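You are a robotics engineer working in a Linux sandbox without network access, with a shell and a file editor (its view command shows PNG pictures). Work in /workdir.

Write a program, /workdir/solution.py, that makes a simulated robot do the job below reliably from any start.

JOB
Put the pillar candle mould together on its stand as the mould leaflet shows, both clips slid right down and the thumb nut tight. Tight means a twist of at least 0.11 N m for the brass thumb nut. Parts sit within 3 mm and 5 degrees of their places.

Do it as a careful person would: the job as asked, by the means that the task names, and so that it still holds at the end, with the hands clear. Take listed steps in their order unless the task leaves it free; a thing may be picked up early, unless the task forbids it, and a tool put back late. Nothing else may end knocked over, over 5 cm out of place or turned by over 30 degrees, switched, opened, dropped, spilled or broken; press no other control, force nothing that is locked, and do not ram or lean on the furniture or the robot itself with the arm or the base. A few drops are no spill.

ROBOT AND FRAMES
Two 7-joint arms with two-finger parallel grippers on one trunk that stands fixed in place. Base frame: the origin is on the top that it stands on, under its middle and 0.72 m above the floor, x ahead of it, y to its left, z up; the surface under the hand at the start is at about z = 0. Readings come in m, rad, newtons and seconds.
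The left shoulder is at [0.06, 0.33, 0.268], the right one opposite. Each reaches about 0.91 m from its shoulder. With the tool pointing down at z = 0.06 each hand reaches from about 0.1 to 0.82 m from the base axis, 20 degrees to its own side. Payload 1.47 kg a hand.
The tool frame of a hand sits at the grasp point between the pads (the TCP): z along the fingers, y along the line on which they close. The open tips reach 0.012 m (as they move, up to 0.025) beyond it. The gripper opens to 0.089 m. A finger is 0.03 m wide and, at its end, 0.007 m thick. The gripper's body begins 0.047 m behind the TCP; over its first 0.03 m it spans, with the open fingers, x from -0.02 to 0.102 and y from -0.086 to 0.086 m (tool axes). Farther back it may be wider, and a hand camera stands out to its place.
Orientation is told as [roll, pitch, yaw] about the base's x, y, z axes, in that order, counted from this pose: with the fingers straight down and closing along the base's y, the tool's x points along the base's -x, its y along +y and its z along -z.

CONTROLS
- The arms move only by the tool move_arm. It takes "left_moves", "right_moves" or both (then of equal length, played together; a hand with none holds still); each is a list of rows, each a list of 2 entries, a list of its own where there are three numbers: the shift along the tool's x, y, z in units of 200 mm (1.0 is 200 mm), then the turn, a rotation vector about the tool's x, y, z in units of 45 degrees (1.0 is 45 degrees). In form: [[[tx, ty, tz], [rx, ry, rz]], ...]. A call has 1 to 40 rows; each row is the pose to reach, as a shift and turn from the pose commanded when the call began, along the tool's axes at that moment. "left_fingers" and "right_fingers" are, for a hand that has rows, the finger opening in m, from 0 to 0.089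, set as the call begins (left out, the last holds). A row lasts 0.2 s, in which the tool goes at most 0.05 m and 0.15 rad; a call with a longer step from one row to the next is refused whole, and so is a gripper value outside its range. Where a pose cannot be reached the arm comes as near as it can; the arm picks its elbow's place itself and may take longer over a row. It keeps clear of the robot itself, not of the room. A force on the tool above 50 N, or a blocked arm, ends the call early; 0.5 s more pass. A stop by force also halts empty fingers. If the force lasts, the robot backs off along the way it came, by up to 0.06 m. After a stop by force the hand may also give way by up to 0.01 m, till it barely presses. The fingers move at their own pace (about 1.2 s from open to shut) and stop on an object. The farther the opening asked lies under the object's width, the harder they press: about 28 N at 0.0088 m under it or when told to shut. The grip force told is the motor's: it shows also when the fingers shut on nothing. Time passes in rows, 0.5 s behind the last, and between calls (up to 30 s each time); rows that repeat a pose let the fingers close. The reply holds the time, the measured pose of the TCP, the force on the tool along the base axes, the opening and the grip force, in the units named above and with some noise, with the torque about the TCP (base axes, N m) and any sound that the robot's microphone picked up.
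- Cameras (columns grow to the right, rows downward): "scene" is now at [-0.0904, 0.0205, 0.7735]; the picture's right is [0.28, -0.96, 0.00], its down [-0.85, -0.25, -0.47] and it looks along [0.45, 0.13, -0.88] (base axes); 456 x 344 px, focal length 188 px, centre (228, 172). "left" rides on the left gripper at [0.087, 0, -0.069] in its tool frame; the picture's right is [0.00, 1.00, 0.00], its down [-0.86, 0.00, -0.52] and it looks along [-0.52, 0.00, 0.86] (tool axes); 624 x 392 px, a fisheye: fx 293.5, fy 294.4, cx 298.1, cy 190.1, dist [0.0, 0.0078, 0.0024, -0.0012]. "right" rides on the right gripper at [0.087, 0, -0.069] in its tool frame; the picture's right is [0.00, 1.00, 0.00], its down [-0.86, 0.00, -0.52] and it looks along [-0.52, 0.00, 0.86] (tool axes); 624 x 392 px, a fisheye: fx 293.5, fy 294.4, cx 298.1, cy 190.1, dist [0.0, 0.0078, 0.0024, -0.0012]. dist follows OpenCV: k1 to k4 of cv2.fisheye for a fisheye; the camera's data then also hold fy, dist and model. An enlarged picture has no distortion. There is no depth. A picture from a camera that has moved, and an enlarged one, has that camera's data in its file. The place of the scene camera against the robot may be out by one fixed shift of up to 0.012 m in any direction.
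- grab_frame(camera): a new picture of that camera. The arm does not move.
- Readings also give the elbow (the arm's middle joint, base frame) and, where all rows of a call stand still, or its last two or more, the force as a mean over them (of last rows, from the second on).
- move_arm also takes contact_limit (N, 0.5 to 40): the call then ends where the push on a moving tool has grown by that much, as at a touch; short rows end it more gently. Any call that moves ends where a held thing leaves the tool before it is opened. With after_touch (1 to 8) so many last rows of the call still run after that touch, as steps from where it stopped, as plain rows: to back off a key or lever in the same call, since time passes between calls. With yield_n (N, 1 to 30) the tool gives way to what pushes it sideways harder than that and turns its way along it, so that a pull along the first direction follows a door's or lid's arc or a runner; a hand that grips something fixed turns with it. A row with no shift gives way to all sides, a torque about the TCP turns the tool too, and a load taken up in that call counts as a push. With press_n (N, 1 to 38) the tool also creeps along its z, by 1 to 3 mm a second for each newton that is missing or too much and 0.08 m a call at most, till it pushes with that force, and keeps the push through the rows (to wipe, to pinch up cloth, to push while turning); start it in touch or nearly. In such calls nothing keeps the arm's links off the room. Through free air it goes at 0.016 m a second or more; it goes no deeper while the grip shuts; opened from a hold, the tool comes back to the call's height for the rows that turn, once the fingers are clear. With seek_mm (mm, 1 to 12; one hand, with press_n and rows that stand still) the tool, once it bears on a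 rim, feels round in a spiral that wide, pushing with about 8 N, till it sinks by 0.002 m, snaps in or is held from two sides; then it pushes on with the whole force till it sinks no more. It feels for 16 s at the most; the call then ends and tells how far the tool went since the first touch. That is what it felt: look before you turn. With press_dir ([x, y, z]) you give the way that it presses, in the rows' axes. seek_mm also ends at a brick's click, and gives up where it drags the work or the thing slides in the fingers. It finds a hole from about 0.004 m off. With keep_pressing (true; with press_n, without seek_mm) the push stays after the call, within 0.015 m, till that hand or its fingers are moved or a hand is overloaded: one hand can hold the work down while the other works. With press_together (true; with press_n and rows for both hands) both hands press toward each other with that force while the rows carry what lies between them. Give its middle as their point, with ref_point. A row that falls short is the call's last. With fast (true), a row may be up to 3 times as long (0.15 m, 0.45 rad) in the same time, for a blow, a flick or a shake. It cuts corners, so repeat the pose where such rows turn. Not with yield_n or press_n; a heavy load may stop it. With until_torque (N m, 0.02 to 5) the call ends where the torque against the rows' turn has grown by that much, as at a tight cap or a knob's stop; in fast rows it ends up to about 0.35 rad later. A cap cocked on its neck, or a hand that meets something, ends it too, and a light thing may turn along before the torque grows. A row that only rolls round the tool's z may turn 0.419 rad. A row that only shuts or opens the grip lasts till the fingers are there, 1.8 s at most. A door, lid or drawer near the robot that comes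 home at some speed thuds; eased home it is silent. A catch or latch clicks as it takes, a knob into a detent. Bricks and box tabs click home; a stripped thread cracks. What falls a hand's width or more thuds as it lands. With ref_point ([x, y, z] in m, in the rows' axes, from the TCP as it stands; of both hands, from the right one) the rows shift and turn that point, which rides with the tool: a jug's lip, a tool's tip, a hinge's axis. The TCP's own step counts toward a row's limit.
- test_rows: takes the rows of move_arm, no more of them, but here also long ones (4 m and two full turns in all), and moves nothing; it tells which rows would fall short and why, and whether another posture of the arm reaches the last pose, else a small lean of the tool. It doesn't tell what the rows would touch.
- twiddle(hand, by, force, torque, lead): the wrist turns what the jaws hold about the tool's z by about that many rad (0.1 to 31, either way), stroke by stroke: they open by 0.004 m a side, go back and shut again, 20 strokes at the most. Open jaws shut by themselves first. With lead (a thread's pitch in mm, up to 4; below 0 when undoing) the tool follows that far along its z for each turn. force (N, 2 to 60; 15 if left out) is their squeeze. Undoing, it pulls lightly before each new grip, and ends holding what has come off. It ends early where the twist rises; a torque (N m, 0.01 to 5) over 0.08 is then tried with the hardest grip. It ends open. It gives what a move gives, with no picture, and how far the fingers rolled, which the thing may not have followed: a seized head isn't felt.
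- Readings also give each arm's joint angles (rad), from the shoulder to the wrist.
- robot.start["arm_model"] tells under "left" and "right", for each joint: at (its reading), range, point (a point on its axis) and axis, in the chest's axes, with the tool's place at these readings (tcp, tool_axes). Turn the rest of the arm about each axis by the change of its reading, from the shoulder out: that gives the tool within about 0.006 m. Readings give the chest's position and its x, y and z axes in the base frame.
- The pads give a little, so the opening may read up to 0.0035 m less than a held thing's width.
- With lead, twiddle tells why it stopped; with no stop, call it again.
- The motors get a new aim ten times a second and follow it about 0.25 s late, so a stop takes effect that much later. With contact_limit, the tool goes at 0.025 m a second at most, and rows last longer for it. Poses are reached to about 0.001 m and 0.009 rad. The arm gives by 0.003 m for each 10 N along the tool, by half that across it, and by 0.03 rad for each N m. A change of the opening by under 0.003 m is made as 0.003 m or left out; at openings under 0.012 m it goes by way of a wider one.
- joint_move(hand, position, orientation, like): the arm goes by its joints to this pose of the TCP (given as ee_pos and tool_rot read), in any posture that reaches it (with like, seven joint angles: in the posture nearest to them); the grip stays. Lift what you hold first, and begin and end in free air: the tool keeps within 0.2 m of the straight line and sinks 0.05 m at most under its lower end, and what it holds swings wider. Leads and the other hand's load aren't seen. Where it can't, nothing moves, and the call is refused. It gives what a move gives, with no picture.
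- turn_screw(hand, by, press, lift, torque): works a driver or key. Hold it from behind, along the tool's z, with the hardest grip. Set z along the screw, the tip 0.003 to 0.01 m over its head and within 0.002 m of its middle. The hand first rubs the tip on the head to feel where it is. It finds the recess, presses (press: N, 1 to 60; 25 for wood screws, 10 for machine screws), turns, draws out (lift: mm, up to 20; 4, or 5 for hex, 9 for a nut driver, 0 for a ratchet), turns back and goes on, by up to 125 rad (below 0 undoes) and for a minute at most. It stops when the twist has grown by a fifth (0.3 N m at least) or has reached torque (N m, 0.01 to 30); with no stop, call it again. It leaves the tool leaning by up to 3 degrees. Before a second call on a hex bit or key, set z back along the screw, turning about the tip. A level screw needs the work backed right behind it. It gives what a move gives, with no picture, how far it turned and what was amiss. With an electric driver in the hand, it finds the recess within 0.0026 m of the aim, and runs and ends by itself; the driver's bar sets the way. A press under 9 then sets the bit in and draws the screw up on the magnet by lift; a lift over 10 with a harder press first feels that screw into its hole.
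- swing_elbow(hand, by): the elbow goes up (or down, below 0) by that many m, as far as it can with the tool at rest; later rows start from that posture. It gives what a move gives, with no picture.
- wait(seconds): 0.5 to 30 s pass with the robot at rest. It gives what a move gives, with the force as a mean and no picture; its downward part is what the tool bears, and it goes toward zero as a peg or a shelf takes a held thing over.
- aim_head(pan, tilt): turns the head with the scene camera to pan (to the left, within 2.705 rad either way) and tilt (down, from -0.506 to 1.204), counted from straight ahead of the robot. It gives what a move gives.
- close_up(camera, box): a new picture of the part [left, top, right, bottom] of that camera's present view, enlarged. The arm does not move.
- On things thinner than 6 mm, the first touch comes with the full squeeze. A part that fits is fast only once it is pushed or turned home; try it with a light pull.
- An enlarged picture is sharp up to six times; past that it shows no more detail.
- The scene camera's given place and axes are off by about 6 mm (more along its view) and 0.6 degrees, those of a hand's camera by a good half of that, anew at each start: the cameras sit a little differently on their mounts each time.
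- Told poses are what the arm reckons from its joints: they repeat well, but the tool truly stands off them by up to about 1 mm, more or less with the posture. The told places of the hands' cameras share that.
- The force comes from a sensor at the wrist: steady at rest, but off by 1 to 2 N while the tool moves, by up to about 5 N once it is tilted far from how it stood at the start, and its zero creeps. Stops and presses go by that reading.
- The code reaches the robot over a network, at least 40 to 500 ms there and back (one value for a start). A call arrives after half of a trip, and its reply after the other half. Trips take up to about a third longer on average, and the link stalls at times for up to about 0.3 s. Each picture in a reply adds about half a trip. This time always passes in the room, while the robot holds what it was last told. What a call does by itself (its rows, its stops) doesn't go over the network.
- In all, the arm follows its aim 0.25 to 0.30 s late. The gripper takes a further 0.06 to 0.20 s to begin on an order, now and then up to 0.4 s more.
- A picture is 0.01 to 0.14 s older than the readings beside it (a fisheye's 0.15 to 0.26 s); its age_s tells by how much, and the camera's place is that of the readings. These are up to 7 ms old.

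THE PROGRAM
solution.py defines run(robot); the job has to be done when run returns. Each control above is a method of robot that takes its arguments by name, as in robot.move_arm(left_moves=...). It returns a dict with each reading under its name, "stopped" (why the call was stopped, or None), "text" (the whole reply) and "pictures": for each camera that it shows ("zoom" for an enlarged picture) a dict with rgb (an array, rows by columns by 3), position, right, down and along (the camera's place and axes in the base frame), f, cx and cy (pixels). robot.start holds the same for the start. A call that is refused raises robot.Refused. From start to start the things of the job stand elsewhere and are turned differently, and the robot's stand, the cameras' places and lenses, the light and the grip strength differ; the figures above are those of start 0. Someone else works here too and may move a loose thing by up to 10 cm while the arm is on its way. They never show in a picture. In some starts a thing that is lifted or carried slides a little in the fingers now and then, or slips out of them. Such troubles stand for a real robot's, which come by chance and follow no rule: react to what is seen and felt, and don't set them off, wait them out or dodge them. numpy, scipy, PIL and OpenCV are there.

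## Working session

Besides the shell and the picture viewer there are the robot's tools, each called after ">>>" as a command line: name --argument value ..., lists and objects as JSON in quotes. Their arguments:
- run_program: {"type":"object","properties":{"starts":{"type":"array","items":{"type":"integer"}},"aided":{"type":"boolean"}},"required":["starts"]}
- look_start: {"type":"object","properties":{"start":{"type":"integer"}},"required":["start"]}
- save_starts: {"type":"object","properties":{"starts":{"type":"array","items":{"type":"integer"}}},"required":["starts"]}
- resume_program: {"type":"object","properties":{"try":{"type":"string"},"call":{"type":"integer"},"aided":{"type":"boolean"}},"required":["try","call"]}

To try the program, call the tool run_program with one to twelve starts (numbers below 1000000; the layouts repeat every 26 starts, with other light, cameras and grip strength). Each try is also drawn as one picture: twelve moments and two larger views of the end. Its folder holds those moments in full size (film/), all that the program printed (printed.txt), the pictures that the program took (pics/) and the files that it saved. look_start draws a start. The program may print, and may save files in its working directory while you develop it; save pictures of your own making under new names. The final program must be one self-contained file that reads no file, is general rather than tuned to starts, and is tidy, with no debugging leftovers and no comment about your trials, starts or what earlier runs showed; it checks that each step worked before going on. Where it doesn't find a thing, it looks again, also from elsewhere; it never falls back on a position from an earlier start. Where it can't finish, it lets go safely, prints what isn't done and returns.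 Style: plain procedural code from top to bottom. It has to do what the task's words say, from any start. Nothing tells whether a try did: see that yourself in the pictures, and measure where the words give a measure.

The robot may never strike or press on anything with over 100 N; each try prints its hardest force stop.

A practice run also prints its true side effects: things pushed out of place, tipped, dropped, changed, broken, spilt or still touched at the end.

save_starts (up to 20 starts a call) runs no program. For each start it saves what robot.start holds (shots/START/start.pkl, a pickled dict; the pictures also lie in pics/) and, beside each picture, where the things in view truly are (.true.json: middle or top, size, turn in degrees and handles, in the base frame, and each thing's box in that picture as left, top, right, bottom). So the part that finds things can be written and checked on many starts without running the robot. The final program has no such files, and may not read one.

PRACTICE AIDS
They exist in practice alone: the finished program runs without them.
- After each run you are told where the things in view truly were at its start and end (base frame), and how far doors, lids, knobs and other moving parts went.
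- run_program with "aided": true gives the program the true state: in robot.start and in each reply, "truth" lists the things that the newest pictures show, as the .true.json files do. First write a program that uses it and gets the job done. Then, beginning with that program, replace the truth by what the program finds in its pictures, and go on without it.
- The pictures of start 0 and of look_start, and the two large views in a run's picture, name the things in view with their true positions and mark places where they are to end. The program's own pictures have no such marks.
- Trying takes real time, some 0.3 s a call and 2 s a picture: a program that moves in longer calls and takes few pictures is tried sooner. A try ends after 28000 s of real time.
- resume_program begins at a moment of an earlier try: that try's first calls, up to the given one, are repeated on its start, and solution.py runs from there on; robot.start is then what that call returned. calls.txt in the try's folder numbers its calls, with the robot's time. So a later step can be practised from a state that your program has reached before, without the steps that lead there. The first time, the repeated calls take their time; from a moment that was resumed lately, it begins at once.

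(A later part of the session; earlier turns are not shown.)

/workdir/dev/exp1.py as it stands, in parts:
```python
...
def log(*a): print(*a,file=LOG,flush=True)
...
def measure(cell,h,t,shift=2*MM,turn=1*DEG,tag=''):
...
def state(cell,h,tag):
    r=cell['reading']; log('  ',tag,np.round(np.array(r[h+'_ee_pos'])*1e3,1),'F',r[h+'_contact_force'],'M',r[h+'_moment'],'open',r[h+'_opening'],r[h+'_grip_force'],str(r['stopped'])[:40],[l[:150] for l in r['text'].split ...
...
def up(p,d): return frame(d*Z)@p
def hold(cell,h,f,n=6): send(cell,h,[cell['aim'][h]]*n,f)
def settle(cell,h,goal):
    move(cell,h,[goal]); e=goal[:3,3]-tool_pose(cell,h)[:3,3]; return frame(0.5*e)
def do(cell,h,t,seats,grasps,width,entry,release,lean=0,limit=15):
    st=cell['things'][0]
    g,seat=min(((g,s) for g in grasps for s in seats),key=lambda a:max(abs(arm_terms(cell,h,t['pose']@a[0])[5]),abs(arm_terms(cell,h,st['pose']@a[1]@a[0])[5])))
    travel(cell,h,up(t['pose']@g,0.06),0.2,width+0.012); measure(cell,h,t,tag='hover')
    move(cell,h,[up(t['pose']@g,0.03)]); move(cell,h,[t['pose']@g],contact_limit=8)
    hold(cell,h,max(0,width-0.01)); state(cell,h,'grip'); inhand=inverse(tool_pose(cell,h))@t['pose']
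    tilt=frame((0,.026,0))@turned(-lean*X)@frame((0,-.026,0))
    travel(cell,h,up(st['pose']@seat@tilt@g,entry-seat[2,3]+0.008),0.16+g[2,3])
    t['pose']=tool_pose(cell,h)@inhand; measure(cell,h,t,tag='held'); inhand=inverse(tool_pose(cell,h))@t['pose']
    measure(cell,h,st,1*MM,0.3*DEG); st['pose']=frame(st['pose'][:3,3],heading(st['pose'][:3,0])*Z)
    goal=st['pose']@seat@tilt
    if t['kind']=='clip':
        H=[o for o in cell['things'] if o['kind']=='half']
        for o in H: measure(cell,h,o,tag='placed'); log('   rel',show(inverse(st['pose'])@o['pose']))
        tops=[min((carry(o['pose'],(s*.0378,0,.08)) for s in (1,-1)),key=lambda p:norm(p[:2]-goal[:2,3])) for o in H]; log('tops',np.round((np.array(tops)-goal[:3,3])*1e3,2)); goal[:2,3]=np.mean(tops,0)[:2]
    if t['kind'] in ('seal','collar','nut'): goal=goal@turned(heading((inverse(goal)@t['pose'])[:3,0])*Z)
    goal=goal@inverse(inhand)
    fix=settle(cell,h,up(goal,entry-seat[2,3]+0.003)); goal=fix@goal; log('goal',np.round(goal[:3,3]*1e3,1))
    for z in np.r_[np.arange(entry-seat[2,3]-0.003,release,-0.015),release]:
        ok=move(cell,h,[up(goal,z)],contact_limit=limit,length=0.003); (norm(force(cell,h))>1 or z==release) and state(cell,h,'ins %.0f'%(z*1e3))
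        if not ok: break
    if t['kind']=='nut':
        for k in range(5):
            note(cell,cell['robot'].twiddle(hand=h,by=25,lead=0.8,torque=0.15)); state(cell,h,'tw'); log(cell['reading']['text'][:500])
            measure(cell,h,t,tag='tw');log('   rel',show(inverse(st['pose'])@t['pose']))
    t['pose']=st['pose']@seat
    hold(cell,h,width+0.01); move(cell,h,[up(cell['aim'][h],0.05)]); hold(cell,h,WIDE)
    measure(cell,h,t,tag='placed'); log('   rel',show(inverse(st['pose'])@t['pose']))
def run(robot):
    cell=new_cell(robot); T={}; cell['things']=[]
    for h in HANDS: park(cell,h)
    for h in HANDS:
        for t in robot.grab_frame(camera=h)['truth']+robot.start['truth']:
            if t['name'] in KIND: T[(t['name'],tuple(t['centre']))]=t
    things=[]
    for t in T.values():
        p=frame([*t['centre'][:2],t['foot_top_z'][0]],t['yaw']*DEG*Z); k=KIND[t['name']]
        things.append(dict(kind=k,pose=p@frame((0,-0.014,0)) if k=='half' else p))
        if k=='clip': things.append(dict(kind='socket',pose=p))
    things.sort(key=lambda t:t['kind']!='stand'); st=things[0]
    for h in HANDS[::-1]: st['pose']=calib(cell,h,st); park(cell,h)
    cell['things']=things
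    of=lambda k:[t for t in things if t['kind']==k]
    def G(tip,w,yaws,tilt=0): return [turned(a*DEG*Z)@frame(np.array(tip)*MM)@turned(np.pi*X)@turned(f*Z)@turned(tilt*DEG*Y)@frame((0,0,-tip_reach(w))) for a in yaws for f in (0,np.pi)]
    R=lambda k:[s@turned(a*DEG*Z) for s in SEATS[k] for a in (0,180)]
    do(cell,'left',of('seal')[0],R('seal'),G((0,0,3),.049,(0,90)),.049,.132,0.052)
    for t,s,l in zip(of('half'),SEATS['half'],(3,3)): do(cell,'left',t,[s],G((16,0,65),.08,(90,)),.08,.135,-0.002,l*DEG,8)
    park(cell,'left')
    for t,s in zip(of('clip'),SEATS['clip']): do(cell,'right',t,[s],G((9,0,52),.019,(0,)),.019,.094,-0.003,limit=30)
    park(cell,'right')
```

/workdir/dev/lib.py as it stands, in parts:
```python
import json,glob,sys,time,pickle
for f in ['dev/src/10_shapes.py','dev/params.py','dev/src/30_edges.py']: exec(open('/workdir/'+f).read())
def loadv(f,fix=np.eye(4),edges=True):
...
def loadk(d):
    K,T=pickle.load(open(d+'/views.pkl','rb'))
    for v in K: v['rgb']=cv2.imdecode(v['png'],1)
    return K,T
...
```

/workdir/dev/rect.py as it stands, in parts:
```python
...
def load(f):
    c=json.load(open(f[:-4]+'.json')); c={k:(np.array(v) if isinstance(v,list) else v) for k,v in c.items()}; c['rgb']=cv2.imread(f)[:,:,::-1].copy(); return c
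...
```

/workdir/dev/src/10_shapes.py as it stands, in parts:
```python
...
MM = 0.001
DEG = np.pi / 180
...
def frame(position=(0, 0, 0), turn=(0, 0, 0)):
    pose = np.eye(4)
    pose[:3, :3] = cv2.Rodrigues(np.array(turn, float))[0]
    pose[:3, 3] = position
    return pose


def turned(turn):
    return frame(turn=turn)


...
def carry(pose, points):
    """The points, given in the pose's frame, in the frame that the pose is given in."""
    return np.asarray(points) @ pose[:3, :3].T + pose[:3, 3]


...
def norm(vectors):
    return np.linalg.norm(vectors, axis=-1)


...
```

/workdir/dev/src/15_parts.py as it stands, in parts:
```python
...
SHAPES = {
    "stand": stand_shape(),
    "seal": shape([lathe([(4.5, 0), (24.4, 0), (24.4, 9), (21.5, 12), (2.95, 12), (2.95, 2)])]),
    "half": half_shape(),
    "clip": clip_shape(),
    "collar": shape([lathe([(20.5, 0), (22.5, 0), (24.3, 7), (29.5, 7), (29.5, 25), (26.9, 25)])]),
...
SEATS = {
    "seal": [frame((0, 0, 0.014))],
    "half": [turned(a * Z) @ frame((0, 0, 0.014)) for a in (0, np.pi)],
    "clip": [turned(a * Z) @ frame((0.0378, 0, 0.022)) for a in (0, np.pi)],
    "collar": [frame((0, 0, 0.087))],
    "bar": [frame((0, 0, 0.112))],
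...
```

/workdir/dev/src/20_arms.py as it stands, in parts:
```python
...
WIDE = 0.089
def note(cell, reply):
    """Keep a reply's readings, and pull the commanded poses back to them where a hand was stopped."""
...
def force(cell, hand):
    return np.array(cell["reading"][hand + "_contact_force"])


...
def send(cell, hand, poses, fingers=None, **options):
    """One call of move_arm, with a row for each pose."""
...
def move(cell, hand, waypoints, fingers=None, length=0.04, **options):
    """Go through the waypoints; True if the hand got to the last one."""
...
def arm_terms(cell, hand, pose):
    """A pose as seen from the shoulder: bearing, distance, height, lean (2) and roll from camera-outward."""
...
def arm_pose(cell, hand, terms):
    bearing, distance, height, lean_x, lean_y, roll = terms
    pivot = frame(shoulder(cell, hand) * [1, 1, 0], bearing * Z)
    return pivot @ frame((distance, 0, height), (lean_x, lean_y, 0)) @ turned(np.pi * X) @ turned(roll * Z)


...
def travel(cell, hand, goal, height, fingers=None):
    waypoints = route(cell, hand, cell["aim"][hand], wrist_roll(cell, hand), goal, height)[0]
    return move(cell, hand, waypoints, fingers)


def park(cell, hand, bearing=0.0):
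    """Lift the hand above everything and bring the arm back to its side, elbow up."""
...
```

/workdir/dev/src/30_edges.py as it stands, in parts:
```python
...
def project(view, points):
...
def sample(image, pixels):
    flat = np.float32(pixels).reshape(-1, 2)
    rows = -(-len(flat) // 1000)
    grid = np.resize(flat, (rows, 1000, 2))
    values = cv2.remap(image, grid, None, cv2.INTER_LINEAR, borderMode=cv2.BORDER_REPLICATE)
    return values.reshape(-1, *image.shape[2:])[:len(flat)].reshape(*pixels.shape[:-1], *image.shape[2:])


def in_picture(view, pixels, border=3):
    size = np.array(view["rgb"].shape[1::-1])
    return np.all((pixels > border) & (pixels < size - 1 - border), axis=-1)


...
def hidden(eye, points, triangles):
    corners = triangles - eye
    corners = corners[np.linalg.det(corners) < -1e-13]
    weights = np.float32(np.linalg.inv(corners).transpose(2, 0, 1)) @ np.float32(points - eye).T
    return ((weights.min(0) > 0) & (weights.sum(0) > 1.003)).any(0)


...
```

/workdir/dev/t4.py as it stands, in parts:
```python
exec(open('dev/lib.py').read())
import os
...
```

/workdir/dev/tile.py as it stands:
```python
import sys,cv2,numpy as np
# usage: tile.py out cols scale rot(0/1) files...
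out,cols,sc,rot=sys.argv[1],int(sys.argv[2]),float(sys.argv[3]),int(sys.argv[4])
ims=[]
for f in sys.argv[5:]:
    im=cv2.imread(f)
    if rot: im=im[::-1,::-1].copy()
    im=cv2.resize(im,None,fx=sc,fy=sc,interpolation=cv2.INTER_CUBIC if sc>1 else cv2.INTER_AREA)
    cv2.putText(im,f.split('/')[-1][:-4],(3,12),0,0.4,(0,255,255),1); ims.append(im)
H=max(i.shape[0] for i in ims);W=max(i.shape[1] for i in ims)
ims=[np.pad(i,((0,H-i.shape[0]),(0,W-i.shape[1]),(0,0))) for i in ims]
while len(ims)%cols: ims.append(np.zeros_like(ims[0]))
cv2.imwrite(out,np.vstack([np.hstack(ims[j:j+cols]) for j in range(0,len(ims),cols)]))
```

```bash
cd /workdir && cut -c1-200 runs/013*/log.txt
```

```text
   start [235.3 -39.4 155.7] F [0.9, -0.7, 1.0] M [0.01, -0.09, 0.0] open 0.0471 26.5 None []
   1 [235.1 -39.4 155.3] F [-0.5, 0.0, 2.5] M [0.02, -0.04, -0.01] open 0.0471 26.2 None []
   2 [235.1 -39.6 154.6] F [-0.3, 0.2, 3.5] M [0.01, -0.02, 0.0] open 0.0471 26.1 None []
   3 [235.2 -39.7 154.4] F [-0.8, 1.2, 4.9] M [0.02, -0.01, -0.01] open 0.0471 27.0 None []
   4 [235.  -39.7 153.6] F [0.1, -0.1, 4.9] M [0.04, -0.04, -0.01] open 0.0471 26.3 None []
   5 [235.2 -39.7 152.7] F [-1.3, 1.9, 5.7] M [0.04, -0.01, 0.0] open 0.0471 26.4 None []
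   6 [235.1 -39.6 152.6] F [-0.6, 1.2, 6.5] M [0.01, -0.04, -0.01] open 0.0471 26.5 None []
   7 [235.1 -39.6 152.6] F [-0.9, 2.0, 8.5] M [0.04, 0.01, 0.0] open 0.0471 26.8 None []
   8 [235.2 -39.6 151.8] F [-1.1, 2.4, 9.1] M [0.06, 0.02, 0.0] open 0.0471 26.0 None []
   9 [235.3 -39.6 151. ] F [-1.1, 2.6, 9.1] M [0.05, 0.01, -0.01] open 0.0471 26.6 None []
   10 [235.3 -39.6 150.5] F [-1.7, 3.3, 10.5] M [0.06, -0.01, -0.01] open 0.0471 26.4 None []
   11 [235.3 -39.6 150.3] F [-2.0, 3.8, 11.6] M [0.08, 0.0, -0.01] open 0.0471 26.4 None []
   12 [235.2 -39.7 149.4] F [-1.8, 4.2, 11.6] M [0.04, 0.03, -0.01] open 0.0471 26.3 None []
   13 [235.2 -39.6 147.7] F [-1.8, 3.9, 11.5] M [0.04, 0.01, -0.01] open 0.0471 26.4 None []
   14 [235.1 -39.7 147.1] F [-1.7, 3.9, 11.5] M [0.05, 0.02, -0.01] open 0.0471 26.2 None []
   15 [235.3 -39.6 146.1] F [-1.5, 3.8, 11.6] M [0.06, 0.04, -0.01] open 0.0471 26.0 None []
   16 [235.2 -39.6 145.1] F [-1.5, 3.9, 11.5] M [0.04, 0.03, -0.01] open 0.0471 26.3 None []
   17 [235.2 -39.8 144. ] F [-1.5, 3.8, 11.5] M [0.05, 0.04, -0.01] open 0.0471 26.0 None []
   18 [235.2 -39.9 143.3] F [-1.7, 3.9, 11.4] M [0.05, 0.0, -0.01] open 0.0471 26.5 None []
   19 [235.1 -39.6 141.9] F [-1.8, 4.0, 11.8] M [0.05, 0.0, -0.01] open 0.0471 26.9 None []
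   20 [235.2 -39.7 141.2] F [-1.7, 3.8, 11.8] M [0.08, 0.01, -0.01] open 0.0471 25.9 None []
   21 [235.2 -39.8 140.7] F [-2.1, 4.6, 13.5] M [0.1, 0.02, -0.02] open 0.0471 25.9 None []
   22 [235.1 -39.7 140.6] F [-2.5, 5.8, 15.6] M [0.09, 0.05, -0.02] open 0.0471 26.6 None []
   23 [235.  -40.1 139.1] F [-2.2, 4.2, 14.2] M [0.06, 0.04, -0.01] open 0.0471 27.2 None []
   24 [235.3 -40.2 138.3] F [-2.0, 4.3, 13.7] M [0.05, 0.01, -0.02] open 0.0471 26.0 None []
   25 [235.3 -40.8 137.2] F [-3.5, 3.4, 13.8] M [0.04, 0.05, -0.01] open 0.0471 26.2 None []
```

```bash
cd /workdir
python3 - <<'E'
s=open('dev/exp1.py').read()
s=s.replace(""".049,.132,0.052)
""",""".049,.132,0.085,limit=40)
    h='left'; c=st['pose'][:3,3]; tm=arm_terms(cell,h,frame(c)); p=arm_pose(cell,h,(tm[0],tm[1],0.026,0,0,1.0))@turned(42*DEG*Y)@frame((0.016,0,-0.025))
    travel(cell,h,up(p,0.12),0.19,0.014); move(cell,h,[up(p,0.095)])
    for z in (0.07,0.05,0.03,0.01,0,-0.004,-0.008,-0.012): move(cell,h,[up(p,z)],length=0.004,contact_limit=38); state(cell,h,'fork')
    move(cell,h,[up(p,0.12)]); hold(cell,h,WIDE); t=of('seal')[0]; t['pose']=st['pose']@SEATS['seal'][0]; measure(cell,h,t,tag='placed')
""")
open('dev/exp1.py','w').write(s)
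E
cat dev/src/10_shapes.py dev/src/15_parts.py dev/src/20_arms.py dev/src/30_edges.py dev/exp1.py > solution.py; python3 -c "
from solution import *
p=turned(np.pi*X)@turned(42*DEG*Y); print(p[:3,0],p[:3,2])"; rm log.txt
```

```text
[0.74314483 0.         0.66913061] [ 0.66913061 -0.         -0.74314483]
```

>>> run_program --starts '[16]' --aided true

```text
start 16: the program ran to its end; ended at 298 s after 146 calls; force stops 1, the hardest at 59 N; side effects: none; picture: runs/014_start16/film.png
truly, at the start (base frame, m): red rubber seal middle [0.301, 0.199, 0.012], turned 133.0 degrees; mould half middle [0.24, 0.338, 0.046], turned 5.0 degrees; blue mould clip middle [0.297, -0.244, 0.041], turned -82.0 degrees; mould half middle [0.324, 0.339, 0.046], turned -115.0 degrees; blue mould clip middle [0.288, -0.18, 0.041], turned -82.0 degrees; yellow pouring collar middle [0.195, 0.247, 0.019], turned -25.0 degrees; centring bar middle [0.183, -0.22, 0.011], turned -131.0 degrees; brass thumb nut middle [0.217, -0.37, 0.01], turned 39.0 degrees; mould leaflet middle [0.536, -0.348, 0.133], turned -90.0 degrees; mould clip board middle [0.248, -0.252, 0.012], turned -82.0 degrees; mould stand middle [0.235, -0.04, 0.066], turned -90.0 degrees
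truly, at the end (base frame, m): red rubber seal middle [0.235, -0.04, 0.02], turned 88.0 degrees; mould half middle [0.249, -0.041, 0.054], turned -90.0 degrees; blue mould clip middle [0.237, -0.078, 0.057], turned -91.0 degrees; mould half middle [0.172, -0.041, 0.026], turned 92.0 degrees; blue mould clip middle [0.238, 0.008, 0.049], turned 92.0 degrees; yellow pouring collar middle [0.195, 0.247, 0.019], turned -25.0 degrees; centring bar middle [0.183, -0.22, 0.011], turned -131.0 degrees; brass thumb nut middle [0.217, -0.371, 0.01], turned 39.0 degrees; mould leaflet middle [0.536, -0.348, 0.133], turned -90.0 degrees; mould shell board middle [0.271, 0.3, 0.003], turned -94.0 degrees; mould clip board middle [0.248, -0.252, 0.012], turned -82.0 degrees; drilled craft stick middle [0.32, 0.498, 0.015], turned -90.0 degrees; sticky-footed wick middle [0.2, 0.501, 0.037], turned 0.0 degrees; drilled craft stick middle [0.32, 0.546, 0.015], turned -90.0 degrees; sticky-footed wick middle [0.2, 0.547, 0.037], turned 0.0 degrees; stick board middle [0.32, 0.57, 0.007], turned -90.0 degrees
```

```bash
cd /workdir && cut -c1-170 runs/014_start16/log.txt | tail -n +11
```

```text
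9 seal hover 0.98 delta [0.26 0.49 0.39] rpy [-0.07  0.04  0.46]
   grip [300.  199.   32.4] F [-0.2, 0.3, 0.5] M [-0.05, 0.0, 0.0] open 0.0471 26.6 None []
10 seal held 0.93 delta [ 0.58  0.23 -0.75] rpy [ 0.04 -0.12  0.63]
11 stand  0.87 delta [-0.04 -0.02  0.06] rpy [-0.03 -0.08 -0.03]
goal [234.8 -39.4  41. ]
   ins 115 [234.7 -39.6 156.4] F [-0.3, 0.5, 2.1] M [-0.02, 0.02, 0.0] open 0.0471 26.7 None []
   ins 100 [235.2 -40.1 146.4] F [-1.8, 4.0, 11.8] M [0.05, 0.02, -0.01] open 0.0471 26.9 None []
12 seal placed 0.2 delta [-4.49  4.67  8.11] rpy [-0.69 -1.1   3.52]
   rel [ 4.49 -4.67 22.11] rpy [  -0.69   -1.1  -176.48]
   fork [238.  -36.2 124.1] F [-0.8, 0.0, 9.3] M [-0.03, 0.01, 0.03] open 0.0136 0.1 None []
   fork [237.7 -35.4 105.9] F [-1.1, -1.7, 9.6] M [-0.08, 0.01, 0.02] open 0.0136 0.0 None []
   fork [237.7 -35.3  85.9] F [-0.1, -1.6, 9.1] M [-0.08, 0.0, 0.02] open 0.0133 0.2 None []
   fork [237.6 -35.4  64.6] F [-0.2, -0.6, 9.4] M [-0.03, 0.0, 0.01] open 0.0133 0.0 None []
   fork [237.5 -35.4  54.8] F [-0.3, -0.3, 9.2] M [-0.04, -0.01, 0.05] open 0.0133 0.0 None []
   fork [237.8 -35.4  54.3] F [-1.9, 1.9, 16.6] M [0.06, 0.12, 0.05] open 0.0136 0.1 None []
   fork [238.6 -35.5  53.9] F [-5.4, 6.2, 34.8] M [0.11, 0.38, 0.04] open 0.0149 2.2 None []
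   fork [239.7 -35.2  54.5] F [0.0, 1.2, 4.3] M [0.0, -0.11, 0.04] open 0.0127 0.0 stopped in row 3 (left hand): the force  ['stopped in row 3 (left hand): the force on t
13 seal placed 0.96 delta [-0.15  0.12 -0.04] rpy [-0.01  0.29  0.08]
14 half hover 0.91 delta [-0.17  0.35  0.02] rpy [-0.13  0.    0.45]
   grip [239.2 339.3  87.4] F [-0.6, 0.1, 0.9] M [-0.02, -0.09, -0.02] open 0.0803 27.5 None []
15 half held 0.89 delta [-0.6  -0.45 -0.23] rpy [-0.07  0.17  0.03]
16 stand  0.88 delta [-0.1  -0.14 -0.23] rpy [-0.16  0.15 -0.  ]
goal [254.  -39.4  96. ]
   ins 103 [254.6 -39.7 198.6] F [-0.5, 0.1, -0.9] M [-0.02, -0.08, 0.0] open 0.0803 27.6 None []
17 half placed 0.88 delta [-0.24  0.14  0.44] rpy [-0.13  0.12 -0.12]
   rel [-0.24  0.14 14.44] rpy [-0.13  0.12 -0.12]
18 half hover 0.89 delta [-0.43  0.34  0.5 ] rpy [-0.12  0.1   0.2 ]
   grip [326.4 338.6  86.2] F [-0.2, 0.0, 0.8] M [-0.01, -0.01, 0.0] open 0.0803 27.4 None []
19 half held 0.89 delta [ 0.12 -0.37 -0.62] rpy [-0.01 -0.11 -0.12]
20 stand  0.86 delta [ 0.11  0.21 -0.11] rpy [ 0.1  -0.06 -0.05]
goal [214.6 -40.   94.3]
21 half placed 0.45 delta [ 0.37 -4.94  2.41] rpy [-0.24 -0.2  -0.53]
   rel [-0.37  4.94 16.41] rpy [ -0.24  -0.2  179.47]
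22 clip hover 0.87 delta [-0.37  0.37  0.34] rpy [ 0.11 -0.05  0.34]
   grip [ 297.2 -252.5   83.6] F [0.0, 0.3, 0.1] M [-0.04, 0.01, 0.0] open 0.0192 26.1 None []
23 clip held 0.8 delta [ 0.44 -0.63 -0.21] rpy [ 0.9  -0.13  0.28]
24 stand  0.8 delta [0.22 0.   0.48] rpy [-0.01  0.03 -0.15]
25 half placed 0.78 delta [ 1.48 -3.02  0.02] rpy [-1.94 -0.86  0.63]
   rel [ 0.91 -3.09 14.09] rpy [-2.08 -0.74  0.71]
26 half placed 0.43 delta [-0.98  1.22 -2.78] rpy [1.73 0.68 0.53]
   rel [ 0.35  3.72 13.15] rpy [   1.49    0.49 -179.85]
tops [[ 0.26  0.17 72.52]
 [ 5.9   0.33 71.44]]
goal [238.6 -86.1  99.6]
   ins -3 [238.6 -85.3  99.5] F [-1.0, -1.0, 5.6] M [-0.15, 0.03, 0.0] open 0.0189 25.4 None []
27 clip placed 0.84 delta [-0.51  2.9  -0.96] rpy [ 3.56 -0.06 -0.15]
   rel [37.29  2.9  21.04] rpy [ 3.56 -0.06 -0.15]
28 clip hover 0.87 delta [-0.61 -0.2  -0.05] rpy [-0.01  0.07  0.39]
   grip [ 288.8 -188.1   82.8] F [-0.2, -0.1, 0.2] M [0.03, -0.01, 0.0] open 0.0189 25.5 None []
29 clip held 0.83 delta [ 0.59  0.07 -0.68] rpy [ 0.04 -0.21 -0.03]
30 stand  0.66 delta [-0.49 -0.5  -0.42] rpy [-0.2   0.23 -0.06]
31 half placed 0.94 delta [-2.51  2.39  0.62] rpy [ 2.04  0.69 -0.96]
   rel [-1.15 -0.22 15.02] rpy [-0.02 -0.09 -0.22]
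32 half placed 0.9 delta [-10.07  -2.21  -1.83] rpy [-1.35  2.31  1.2 ]
   rel [10.91  6.42 11.78] rpy [   0.15    2.77 -178.54]
tops [[-0.04  1.28 72.95]
 [ 5.56 -7.11 67.86]]
goal [237.6   3.8  99.1]
   ins 69 [237.7   4.8 170.8] F [-0.3, -0.5, 3.7] M [-0.06, -0.01, 0.01] open 0.0189 25.9 None []
   ins 9 [238.5   6.8 112.5] F [0.2, 4.7, 5.2] M [0.01, -0.02, 0.0] open 0.0189 25.6 None []
33 clip placed 0.48 delta [ 5.91 -1.28 -4.45] rpy [ 1.64 -1.67  0.22]
   rel [-43.71   1.28  17.55] rpy [   1.64   -1.67 -179.78]
```

```bash
cd /workdir && python3 - <<'E'
s=open('dev/exp1.py').read()
s=s.replace("for z in (0.07,0.05,0.03,0.01,0,-0.004,-0.008,-0.012): move(cell,h,[up(p,z)],length=0.004,contact_limit=38); state(cell,h,'fork')","move(cell,h,[p],length=0.005,contact_limit=40); state(cell,h,'fork'); send(cell,h,[cell['aim'][h]]*10,press_n=25,press_dir=(-cell['aim'][h][2,:3]).tolist()); state(cell,h,'press')")
s=s.replace("    fix=settle(","    side=lambda z: frame(st['pose'][:3,:3]@seat[:3,1]*np.interp(z,[0.003,0.013,0.03],[0.0002,0.001,0.005])*(t['kind']=='half'))\n    fix=settle(")
s=s.replace("ok=move(cell,h,[up(goal,z)],contact_limit=limit,length=0.003); (norm(force(cell,h))>1 or z==release)","ok=move(cell,h,[side(z)@up(goal,z)],contact_limit=limit,length=0.003); ok=not cell['reading']['stopped']; (norm(force(cell,h))>1 or z==release or not ok)")
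s=s.replace(".049,.132,0.085,limit=40",".049,.132,0.09,limit=40").replace("move(cell,h,[up(p,0.095)])","move(cell,h,[up(p,0.105)])")
s+="""    measure(cell,'right',of('clip')[0],tag='end')
    park(cell,'right')
    do(cell,'left',of('collar')[0],[SEATS['collar'][0]@turned(a*DEG*Z) for a in range(0,360,30)],G((0,0,14),.059,range(0,180,30),-20),.059,.135,-0.002,limit=8)
    park(cell,'left')
    do(cell,'right',of('bar')[0],R('bar'),G((0,0,3),.016,(0,)),.016,.132,-0.002,limit=8)
""".replace("do(cell,'right',of('bar')[0],R('bar'),G((0,0,3),.016,(0,))","do(cell,'right',of('bar')[0],R('bar'),G((-22,0,3),.016,(0,))")+"""    t=of('nut')[0]; travel(cell,'right',up(t['pose']@turned(np.pi*X),0.08),0.2,WIDE); measure(cell,'right',t,3*MM,10*DEG);measure(cell,'right',t,3*MM,10*DEG)
    do(cell,'right',of('nut')[0],R('nut'),G((0,0,4),.026,(45,)),.026,.132,-0.002,limit=5)
    measure(cell,'right',of('bar')[0],tag='end')
    park(cell,'right')
"""
s=s.replace("for k in range(5):\n            note(cell,cell['robot'].twiddle(hand=h,by=25,lead=0.8,torque=0.15)); state(cell,h,'tw'); log(cell['reading']['text'][:500])","for k in range(4):\n            note(cell,cell['robot'].twiddle(hand=h,by=25,lead=0.8,torque=0.15)); state(cell,h,'tw'); log([l for l in cell['reading']['text'].split('\\n') if not l.startswith(('left_','right_','chest'))])")
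open('dev/exp1.py','w').write(s)
E
cat dev/src/10_shapes.py dev/src/15_parts.py dev/src/20_arms.py dev/src/30_edges.py dev/exp1.py > solution.py
```

```text
(no output)
```

>>> run_program --starts '[16]' --aided true

```text
start 16: the program ran to its end; ended at 579 s after 214 calls; force stops 0; side effects: none; picture: runs/015_start16/film.png
truly, at the start (base frame, m): red rubber seal middle [0.301, 0.199, 0.012], turned 133.0 degrees; mould half middle [0.24, 0.338, 0.046], turned 5.0 degrees; blue mould clip middle [0.297, -0.244, 0.041], turned -82.0 degrees; mould half middle [0.324, 0.339, 0.046], turned -115.0 degrees; blue mould clip middle [0.288, -0.18, 0.041], turned -82.0 degrees; yellow pouring collar middle [0.195, 0.247, 0.019], turned -25.0 degrees; centring bar middle [0.183, -0.22, 0.011], turned -131.0 degrees; brass thumb nut middle [0.217, -0.37, 0.01], turned 39.0 degrees; mould leaflet middle [0.536, -0.348, 0.133], turned -90.0 degrees; mould clip board middle [0.248, -0.252, 0.012], turned -82.0 degrees; mould stand middle [0.235, -0.04, 0.066], turned -90.0 degrees
truly, at the end (base frame, m): red rubber seal middle [0.235, -0.04, 0.02], turned 97.0 degrees; mould half middle [0.249, -0.04, 0.054], turned -90.0 degrees; blue mould clip middle [0.235, -0.078, 0.057], turned -90.0 degrees; mould half middle [0.221, -0.04, 0.054], turned 90.0 degrees; blue mould clip middle [0.236, -0.001, 0.057], turned 90.0 degrees; yellow pouring collar middle [0.235, -0.04, 0.1], turned -59.0 degrees; centring bar middle [0.183, -0.22, 0.011], turned -131.0 degrees; brass thumb nut middle [0.235, -0.04, 0.128], turned 120.0 degrees; mould leaflet middle [0.536, -0.348, 0.133], turned -90.0 degrees; mould shell board middle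 [0.271, 0.3, 0.003], turned -94.0 degrees; mould clip board middle [0.248, -0.252, 0.012], turned -82.0 degrees; drilled craft stick middle [0.32, 0.498, 0.015], turned -90.0 degrees; sticky-footed wick middle [0.2, 0.501, 0.037], turned 0.0 degrees; drilled craft stick middle [0.32, 0.546, 0.015], turned -90.0 degrees; sticky-footed wick middle [0.2, 0.547, 0.037], turned 0.0 degrees; stick board middle [0.32, 0.57, 0.007], turned -90.0 degrees
```

```bash
cd /workdir && cut -c1-330 runs/015_start16/log.txt | tail -n +15 | grep -v -E "hover|grip|stand|goal"
```

```text
   ins 115 [234.5 -39.9 155.9] F [-0.3, 0.4, 2.4] M [-0.01, -0.02, -0.01] open 0.0471 26.2 None []
   ins 100 [235.2 -40.3 145.5] F [-1.5, 3.5, 11.3] M [0.04, 0.05, 0.0] open 0.0471 26.6 None []
   ins 90 [235.3 -42.1 131.6] F [-2.1, 1.5, 13.4] M [0.01, 0.07, 0.0] open 0.0468 25.3 None []
12 seal placed 0.17 delta [-4.33  4.9   6.41] rpy [ 0.11 -3.45  1.45]
   rel [ 4.33 -4.9  20.41] rpy [   0.11   -3.45 -178.55]
   fork [238.4 -37.7  59.6] F [-0.7, 0.5, 10.6] M [0.0, 0.06, 0.0] open 0.0136 0.3 None []
   press [239.2 -37.6  54. ] F [-4.5, 4.8, 25.2] M [0.1, 0.22, 0.01] open 0.0139 2.2 None []
13 seal placed 0.96 delta [-0.09 -0.04  0.11] rpy [ 0.09  0.19 -0.2 ]
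15 half held 0.88 delta [ 0.23 -0.31 -0.12] rpy [-0.02  0.04  0.09]
   ins -2 [255.8 -40.3  96.2] F [-1.1, 1.9, 5.5] M [0.1, 0.02, 0.01] open 0.0803 28.5 None []
   ins -2 [254.2 -40.1  95.6] F [-1.8, 1.7, 7.5] M [0.02, 0.05, 0.0] open 0.0803 27.7 None []
17 half placed 0.87 delta [-0.12  0.32  0.19] rpy [-0.18  0.13 -0.03]
   rel [-0.12  0.32 14.19] rpy [-0.18  0.13 -0.03]
19 half held 0.89 delta [ 0.62  0.34 -0.07] rpy [ 0.03 -0.24 -0.03]
   ins -2 [215.7 -39.9  95.6] F [0.9, 1.8, 5.1] M [0.05, 0.02, -0.01] open 0.0803 27.4 None []
   ins -2 [216.7 -40.2  95.1] F [1.9, 2.7, 7.9] M [0.08, -0.05, -0.05] open 0.0803 27.6 None []
21 half placed 0.85 delta [0.08 0.28 0.27] rpy [-0.04 -0.09  0.01]
   rel [-0.08 -0.28 14.27] rpy [  -0.04   -0.09 -179.99]
23 clip held 0.79 delta [ 0.05 -0.12 -0.52] rpy [0.17 0.1  0.34]
25 half placed 0.85 delta [0.04 0.05 0.04] rpy [ 0.32 -0.18  0.02]
   rel [-0.19  0.4  13.81] rpy [ 0.14 -0.04  0.14]
26 half placed 0.87 delta [-0.13  0.08  0.13] rpy [ 0.21  0.08 -0.14]
   rel [-0.1  -0.42 13.91] rpy [   0.16   -0.01 -180.  ]
tops [[ 0.3   0.25 71.84]
 [-0.19  0.09 71.91]]
   ins -3 [234.7 -86.   99.9] F [-0.9, -1.1, 5.4] M [-0.06, 0.08, 0.02] open 0.0189 27.3 None []
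27 clip placed 0.93 delta [ 0.04 -0.46 -0.78] rpy [-0.03  0.06 -0.3 ]
   rel [37.84 -0.46 21.22] rpy [-0.03  0.06 -0.3 ]
29 clip held 0.8 delta [ 0.5  -0.09 -0.29] rpy [ 0.   -0.04  0.26]
31 half placed 0.97 delta [-0.64 -0.61  0.72] rpy [-0.1  -0.17 -0.32]
   rel [-0.73  0.1  15.42] rpy [ 0.04 -0.22 -0.21]
32 half placed 0.97 delta [ 0.07  0.16 -1.57] rpy [-0.18 -0.22 -0.06]
   rel [-0.07 -0.26 13.23] rpy [ -0.02  -0.23 179.91]
tops [[ 0.18  1.03 73.27]
 [-0.23 -0.25 71.38]]
   ins -3 [235.4   7.6  98.7] F [-0.6, -1.5, 5.9] M [-0.12, 0.1, 0.01] open 0.0189 28.0 None []
33 clip placed 0.9 delta [ 0.08 -0.68 -1.35] rpy [-0.   -0.62 -0.21]
   rel [-37.88   0.68  20.65] rpy [ -0.    -0.62 179.79]
34 clip end 0.93 delta [-0.66  0.46 -0.02] rpy [ 0.09  0.01 -0.71]
36 collar held 0.91 delta [-0.75  0.27 -0.2 ] rpy [ 0.04  0.11 -1.7 ]
   ins 0 [238.7 -46.2 121.1] F [-0.2, 0.1, 1.1] M [-0.04, 0.0, -0.02] open 0.0589 25.2 None []
   ins -2 [238.7 -46.4 121. ] F [-1.1, 1.4, 5.3] M [-0.02, 0.04, -0.05] open 0.0589 25.0 None []
38 collar placed 0.97 delta [ 0.57 -0.1   0.03] rpy [ 0.05  0.07 -0.29]
   rel [ 0.54  0.2  87.03] rpy [ 0.05  0.07 29.71]
40 bar held 0.4 delta [-1.94  2.06 -1.81] rpy [ 4.42 -0.95  1.66]
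   ins -2 [241.6 -21.2 193.3] F [-0.1, 0.5, -0.2] M [-0.07, -0.02, 0.01] open 0.0059 0.1 None []
42 bar placed 0.22 delta [-5.38 -4.11  4.11] rpy [ 1.8  -0.81 -0.73]
   rel [ -5.38  -4.11 116.11] rpy [ 1.8  -0.81 -0.73]
43 nut  0.95 delta [0.18 1.83 6.16] rpy [ 18.38  -4.28 -17.97]
44 nut  0.96 delta [ 0.31  0.21 -0.09] rpy [ 0.11 -0.07 -4.54]
46 nut held 0.96 delta [-1.11 -0.01 -0.27] rpy [ 0.47 -0.51  0.15]
   ins -2 [234.1 -38.7 155.8] F [0.0, 0.6, -0.4] M [-0.06, -0.05, 0.0] open 0.0251 23.2 stopped in row 3 (right hand): the force ["stopped in row 3 (right hand): the force on the tool changed by as much as was asked; the commanded pose now lies on the row's line, as far along as t"]
   tw [235.1 -39.3 152.4] F [-0.6, 0.5, -0.2] M [-0.07, -0.09, 0.0] open 0.0384 0.1 None []
['time_s: 465.4', 'fingers rolled: 19.722', 'strokes: 7']
48 nut tw 0.97 delta [ -0.32   0.55 -13.98] rpy [-0.81  0.46  3.42]
   rel [  0.24   0.39 124.37] rpy [  -0.01    0.02 -176.73]
   tw [235.  -39.9 148.9] F [-0.9, 0.5, -0.6] M [-0.07, -0.12, 0.01] open 0.0384 0.1 None []
['time_s: 528.1', 'fingers rolled: 16.581', 'strokes: 6']
49 nut tw 0.97 delta [ 0.1   0.43 -2.08] rpy [ 0.07 -0.03 -0.21]
   rel [  0.17  -0.05 122.29] rpy [   0.06   -0.02 -176.93]
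   tw [234.9 -39.5 148.4] F [-0.8, 0.4, -0.8] M [-0.05, -0.12, 0.02] open 0.0381 0.1 the twist at the wrist rose to the torqu []
['time_s: 552.5', 'fingers rolled: 1.117', 'strokes: 3', 'stopped: the twist at the wrist rose to the torque asked for']
50 nut tw 0.96 delta [-0.09 -0.47  0.02] rpy [-0.06 -0.06 -0.21]
   rel [  0.24   0.43 122.31] rpy [  -0.     -0.08 -177.15]
   tw [234.8 -39.3 148.2] F [-0.7, 0.5, -0.7] M [-0.06, -0.1, 0.01] open 0.0397 0.2 the twist at the wrist rose to the torqu []
['time_s: 566.6', 'fingers rolled: 0.227', 'strokes: 2', 'stopped: the twist at the wrist rose to the torque asked for']
51 nut tw 0.96 delta [ 0.25  0.01 -0.33] rpy [-0.01  0.07  1.21]
   rel [ -0.01   0.41 121.98] rpy [  -0.01   -0.01 -175.94]
52 nut placed 0.94 delta [ 0.13 -0.16  0.29] rpy [-0.04 -0.08 -0.15]
   rel [ -0.13   0.16 122.29] rpy [ -0.04  -0.08 179.85]
53 bar end 0.22 delta [-6.26 -1.06 -1.05] rpy [-1.19  2.34  4.68]
```

View /workdir/runs/015_start16/film.png

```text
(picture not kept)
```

```bash
cd /workdir
python3 dev/tile.py dev/a.png 3 0.8 0 runs/015_start16/m{019,024,025,031,037,047}.png
```

```text
(no output)
```

View /workdir/dev/a.png

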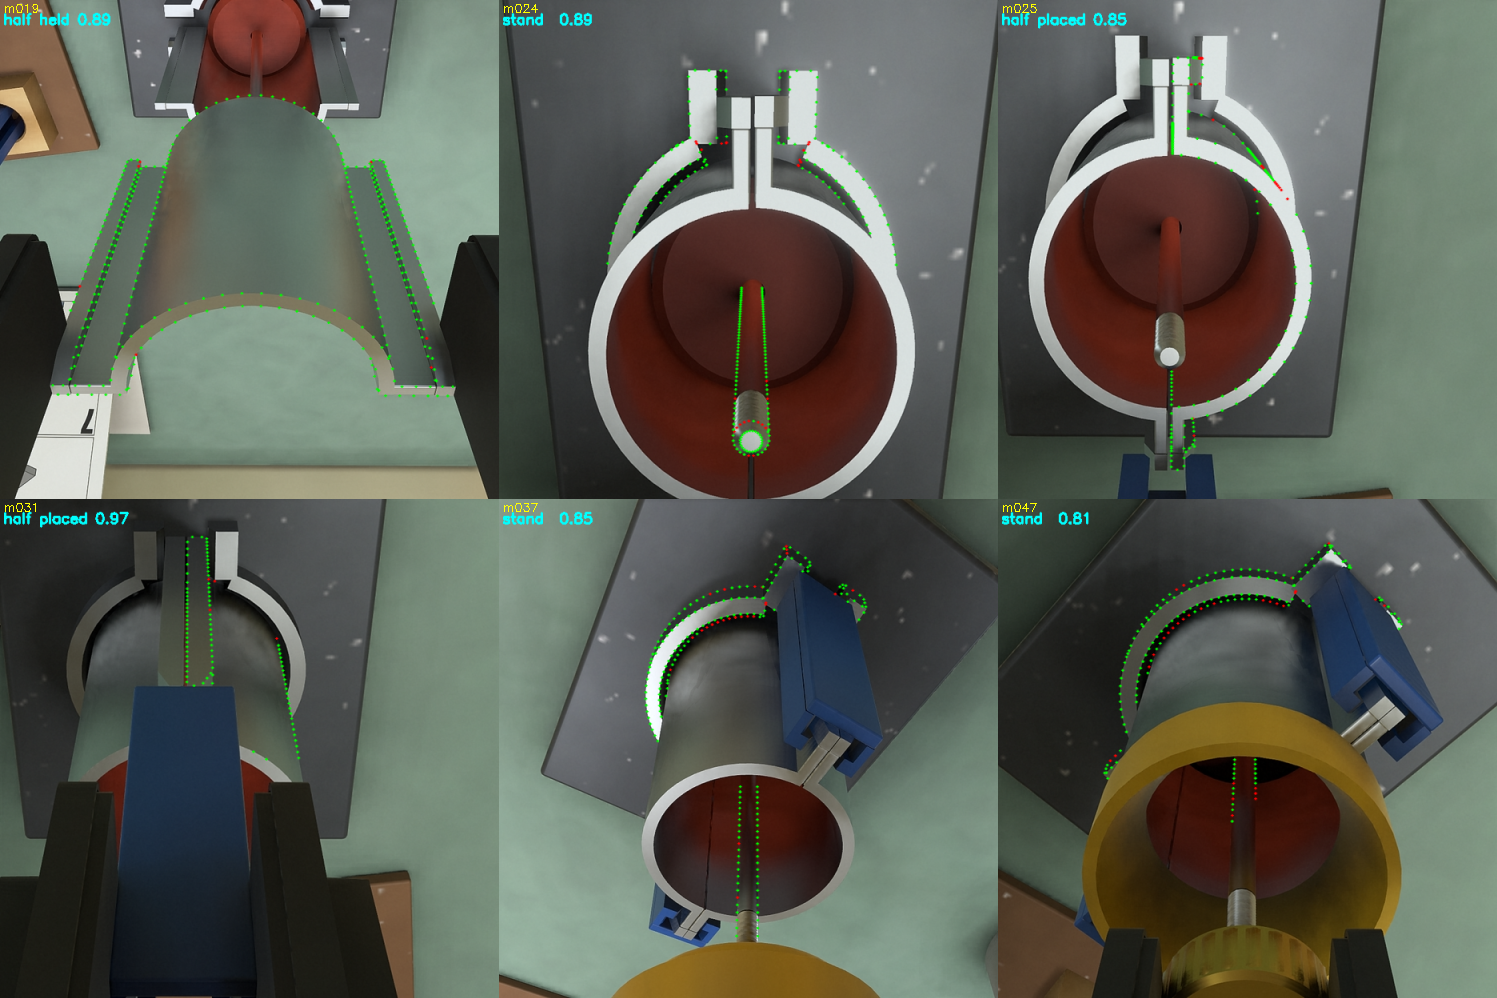

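```bash
cd /workdir && sed -i "s#\['dev/src/10_shapes.py','dev/params.py','dev/src/30_edges.py'\]#sorted(glob.glob('dev/src/*.py',root_dir='/workdir'))#" dev/lib.py && cat >> dev/lib.py <<'E'
KIND={'red rubber seal':'seal','mould half':'half','blue mould clip':'clip','yellow pouring collar':'collar','centring bar':'bar','brass thumb nut':'nut','mould stand':'stand'}
E
cat > dev/t5.py <<'E'
exec(open('dev/lib.py').read())
S={}
for d in sorted(glob.glob('runs/00[89]*')):
    K,T=loadk(d)
    for v in K:
        if v['tag']!='survey': continue
        L=np.log(cv2.GaussianBlur(np.float32(v['rgb']),(0,0),0.8)+4); F=np.dstack([L[...,0]-L[...,1],L[...,2]-L[...,1],L.max(2)])
        g=(F[...,0]<-0.05)&(F[...,1]<-0.03)&(F[...,2]>4.2); ref=np.median(F[g],0); S.setdefault('ref',[]).append([ref]); F-=ref
        S.setdefault('table',[]).append(F[cv2.erode(np.uint8(g),np.ones((5,5)))>0][::50])
        for t in T:
            k=KIND.get(t['name']); p=frame([*t['centre'][:2],t['foot_top_z'][0]],t['yaw']*DEG*Z)
            if t['name']=='mould shell board': k='board'; pts=carry(p,np.random.uniform([-.09,-.07,.006],[.09,.07,.006],(200,3)))
            elif k and t['tilt']==0:
                if k=='half': p=p@frame((0,-.014,0))
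                pts=SHAPES[k]['sparse']; pts=carry(p,(pts-SHAPES[k]['middle'])*(0.6 if k not in('half','collar') else 1)+SHAPES[k]['middle'])
                if k=='half': pts=pts[pts[:,2]>pts[:,2].max()-.0002]
            elif k=='half': k='lying'; pts=np.random.normal(t['centre'],.012,(200,3))
            else: continue
            try: v['pose']=v['told']@np.load(d+'/mount_'+v['hand']+'.npy')
            except: continue
            if norm(pts.mean(0)[:2]-v['pose'][:2,3])>0.25: continue
            px=project(v,pts); ok=in_picture(v,px)&~hidden(v['pose'][:3,3],pts,v['screens'])
            if ok.any(): S.setdefault(k,[]).append(sample(F,px[ok]))
im=np.full((900,1100,3),255,np.uint8); col=dict(table=(0,200,0),board=(30,70,120),seal=(0,0,255),half=(120,120,120),lying=(0,0,0),clip=(255,0,0),collar=(0,220,220),bar=(0,140,255),nut=(200,0,200),stand=(255,200,0))
for k,a in S.items():
    a=np.vstack(a); print(k,np.round(np.percentile(a,[1,10,50,90,99],axis=0).T,2).tolist())
    if k!='ref':
        for q in a[np.random.permutation(len(a))[:2500]]: cv2.circle(im,(int(300+q[0]*400),int(400-q[1]*250)),1,col[k],-1)
for x in np.arange(-2,2,.25): cv2.line(im,(int(300+x*400),0),(int(300+x*400),900),(200,200,200)); cv2.line(im,(0,int(400-x*250)),(1100,int(400-x*250)),(200,200,200)); cv2.putText(im,str(x),(int(300+x*400),12),0,.4,(0,0,0)); cv2.putText(im,str(x),(0,int(400-x*250)),0,.4,(0,0,0))
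cv2.imwrite('dev/a.png',im)
E
python3 dev/t5.py
```

```text
ref [[-0.21, -0.17, -0.12, -0.1, -0.08], [-0.26, -0.18, -0.15, -0.12, -0.09], [4.77, 4.83, 4.94, 5.04, 5.09]]
table [[-0.02, -0.01, -0.0, 0.01, 0.03], [-0.03, -0.02, -0.0, 0.02, 0.03], [-0.55, -0.24, 0.01, 0.12, 0.21]]
seal [[0.14, 0.91, 0.94, 0.98, 1.14], [-0.17, -0.12, -0.09, -0.06, 0.14], [-0.23, 0.09, 0.29, 0.37, 0.46]]
half [[0.05, 0.09, 0.16, 0.2, 0.29], [0.0, 0.06, 0.1, 0.13, 0.15], [-0.36, -0.12, 0.15, 0.38, 0.49]]
lying [[-0.01, 0.11, 0.14, 0.18, 0.4], [-0.14, -0.0, 0.12, 0.15, 0.18], [-0.67, -0.42, 0.25, 0.56, 0.6]]
collar [[0.14, 0.3, 0.41, 0.49, 0.51], [-1.79, -1.56, -0.72, -0.35, -0.14], [-0.53, -0.34, -0.04, 0.27, 0.35]]
board [[0.16, 0.4, 0.43, 0.46, 0.98], [-1.35, -0.17, -0.14, -0.1, 0.11], [-0.88, -0.46, -0.18, -0.05, 0.36]]
stand [[0.11, 0.12, 0.13, 0.15, 0.16], [0.07, 0.13, 0.16, 0.17, 0.18], [-0.96, -0.65, -0.11, 0.37, 0.64]]
clip [[-0.4, -0.17, 0.04, 0.23, 0.31], [0.14, 0.26, 0.46, 0.66, 0.78], [-1.31, -1.02, -0.66, -0.05, 0.17]]
bar [[0.33, 0.35, 0.38, 0.41, 0.47], [-0.45, -0.33, -0.28, -0.19, -0.15], [-0.29, -0.01, 0.25, 0.41, 0.46]]
nut [[0.33, 0.35, 0.4, 0.43, 0.5], [-1.28, -0.96, -0.81, -0.69, -0.64], [-0.76, -0.44, -0.08, 0.44, 0.53]]
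```

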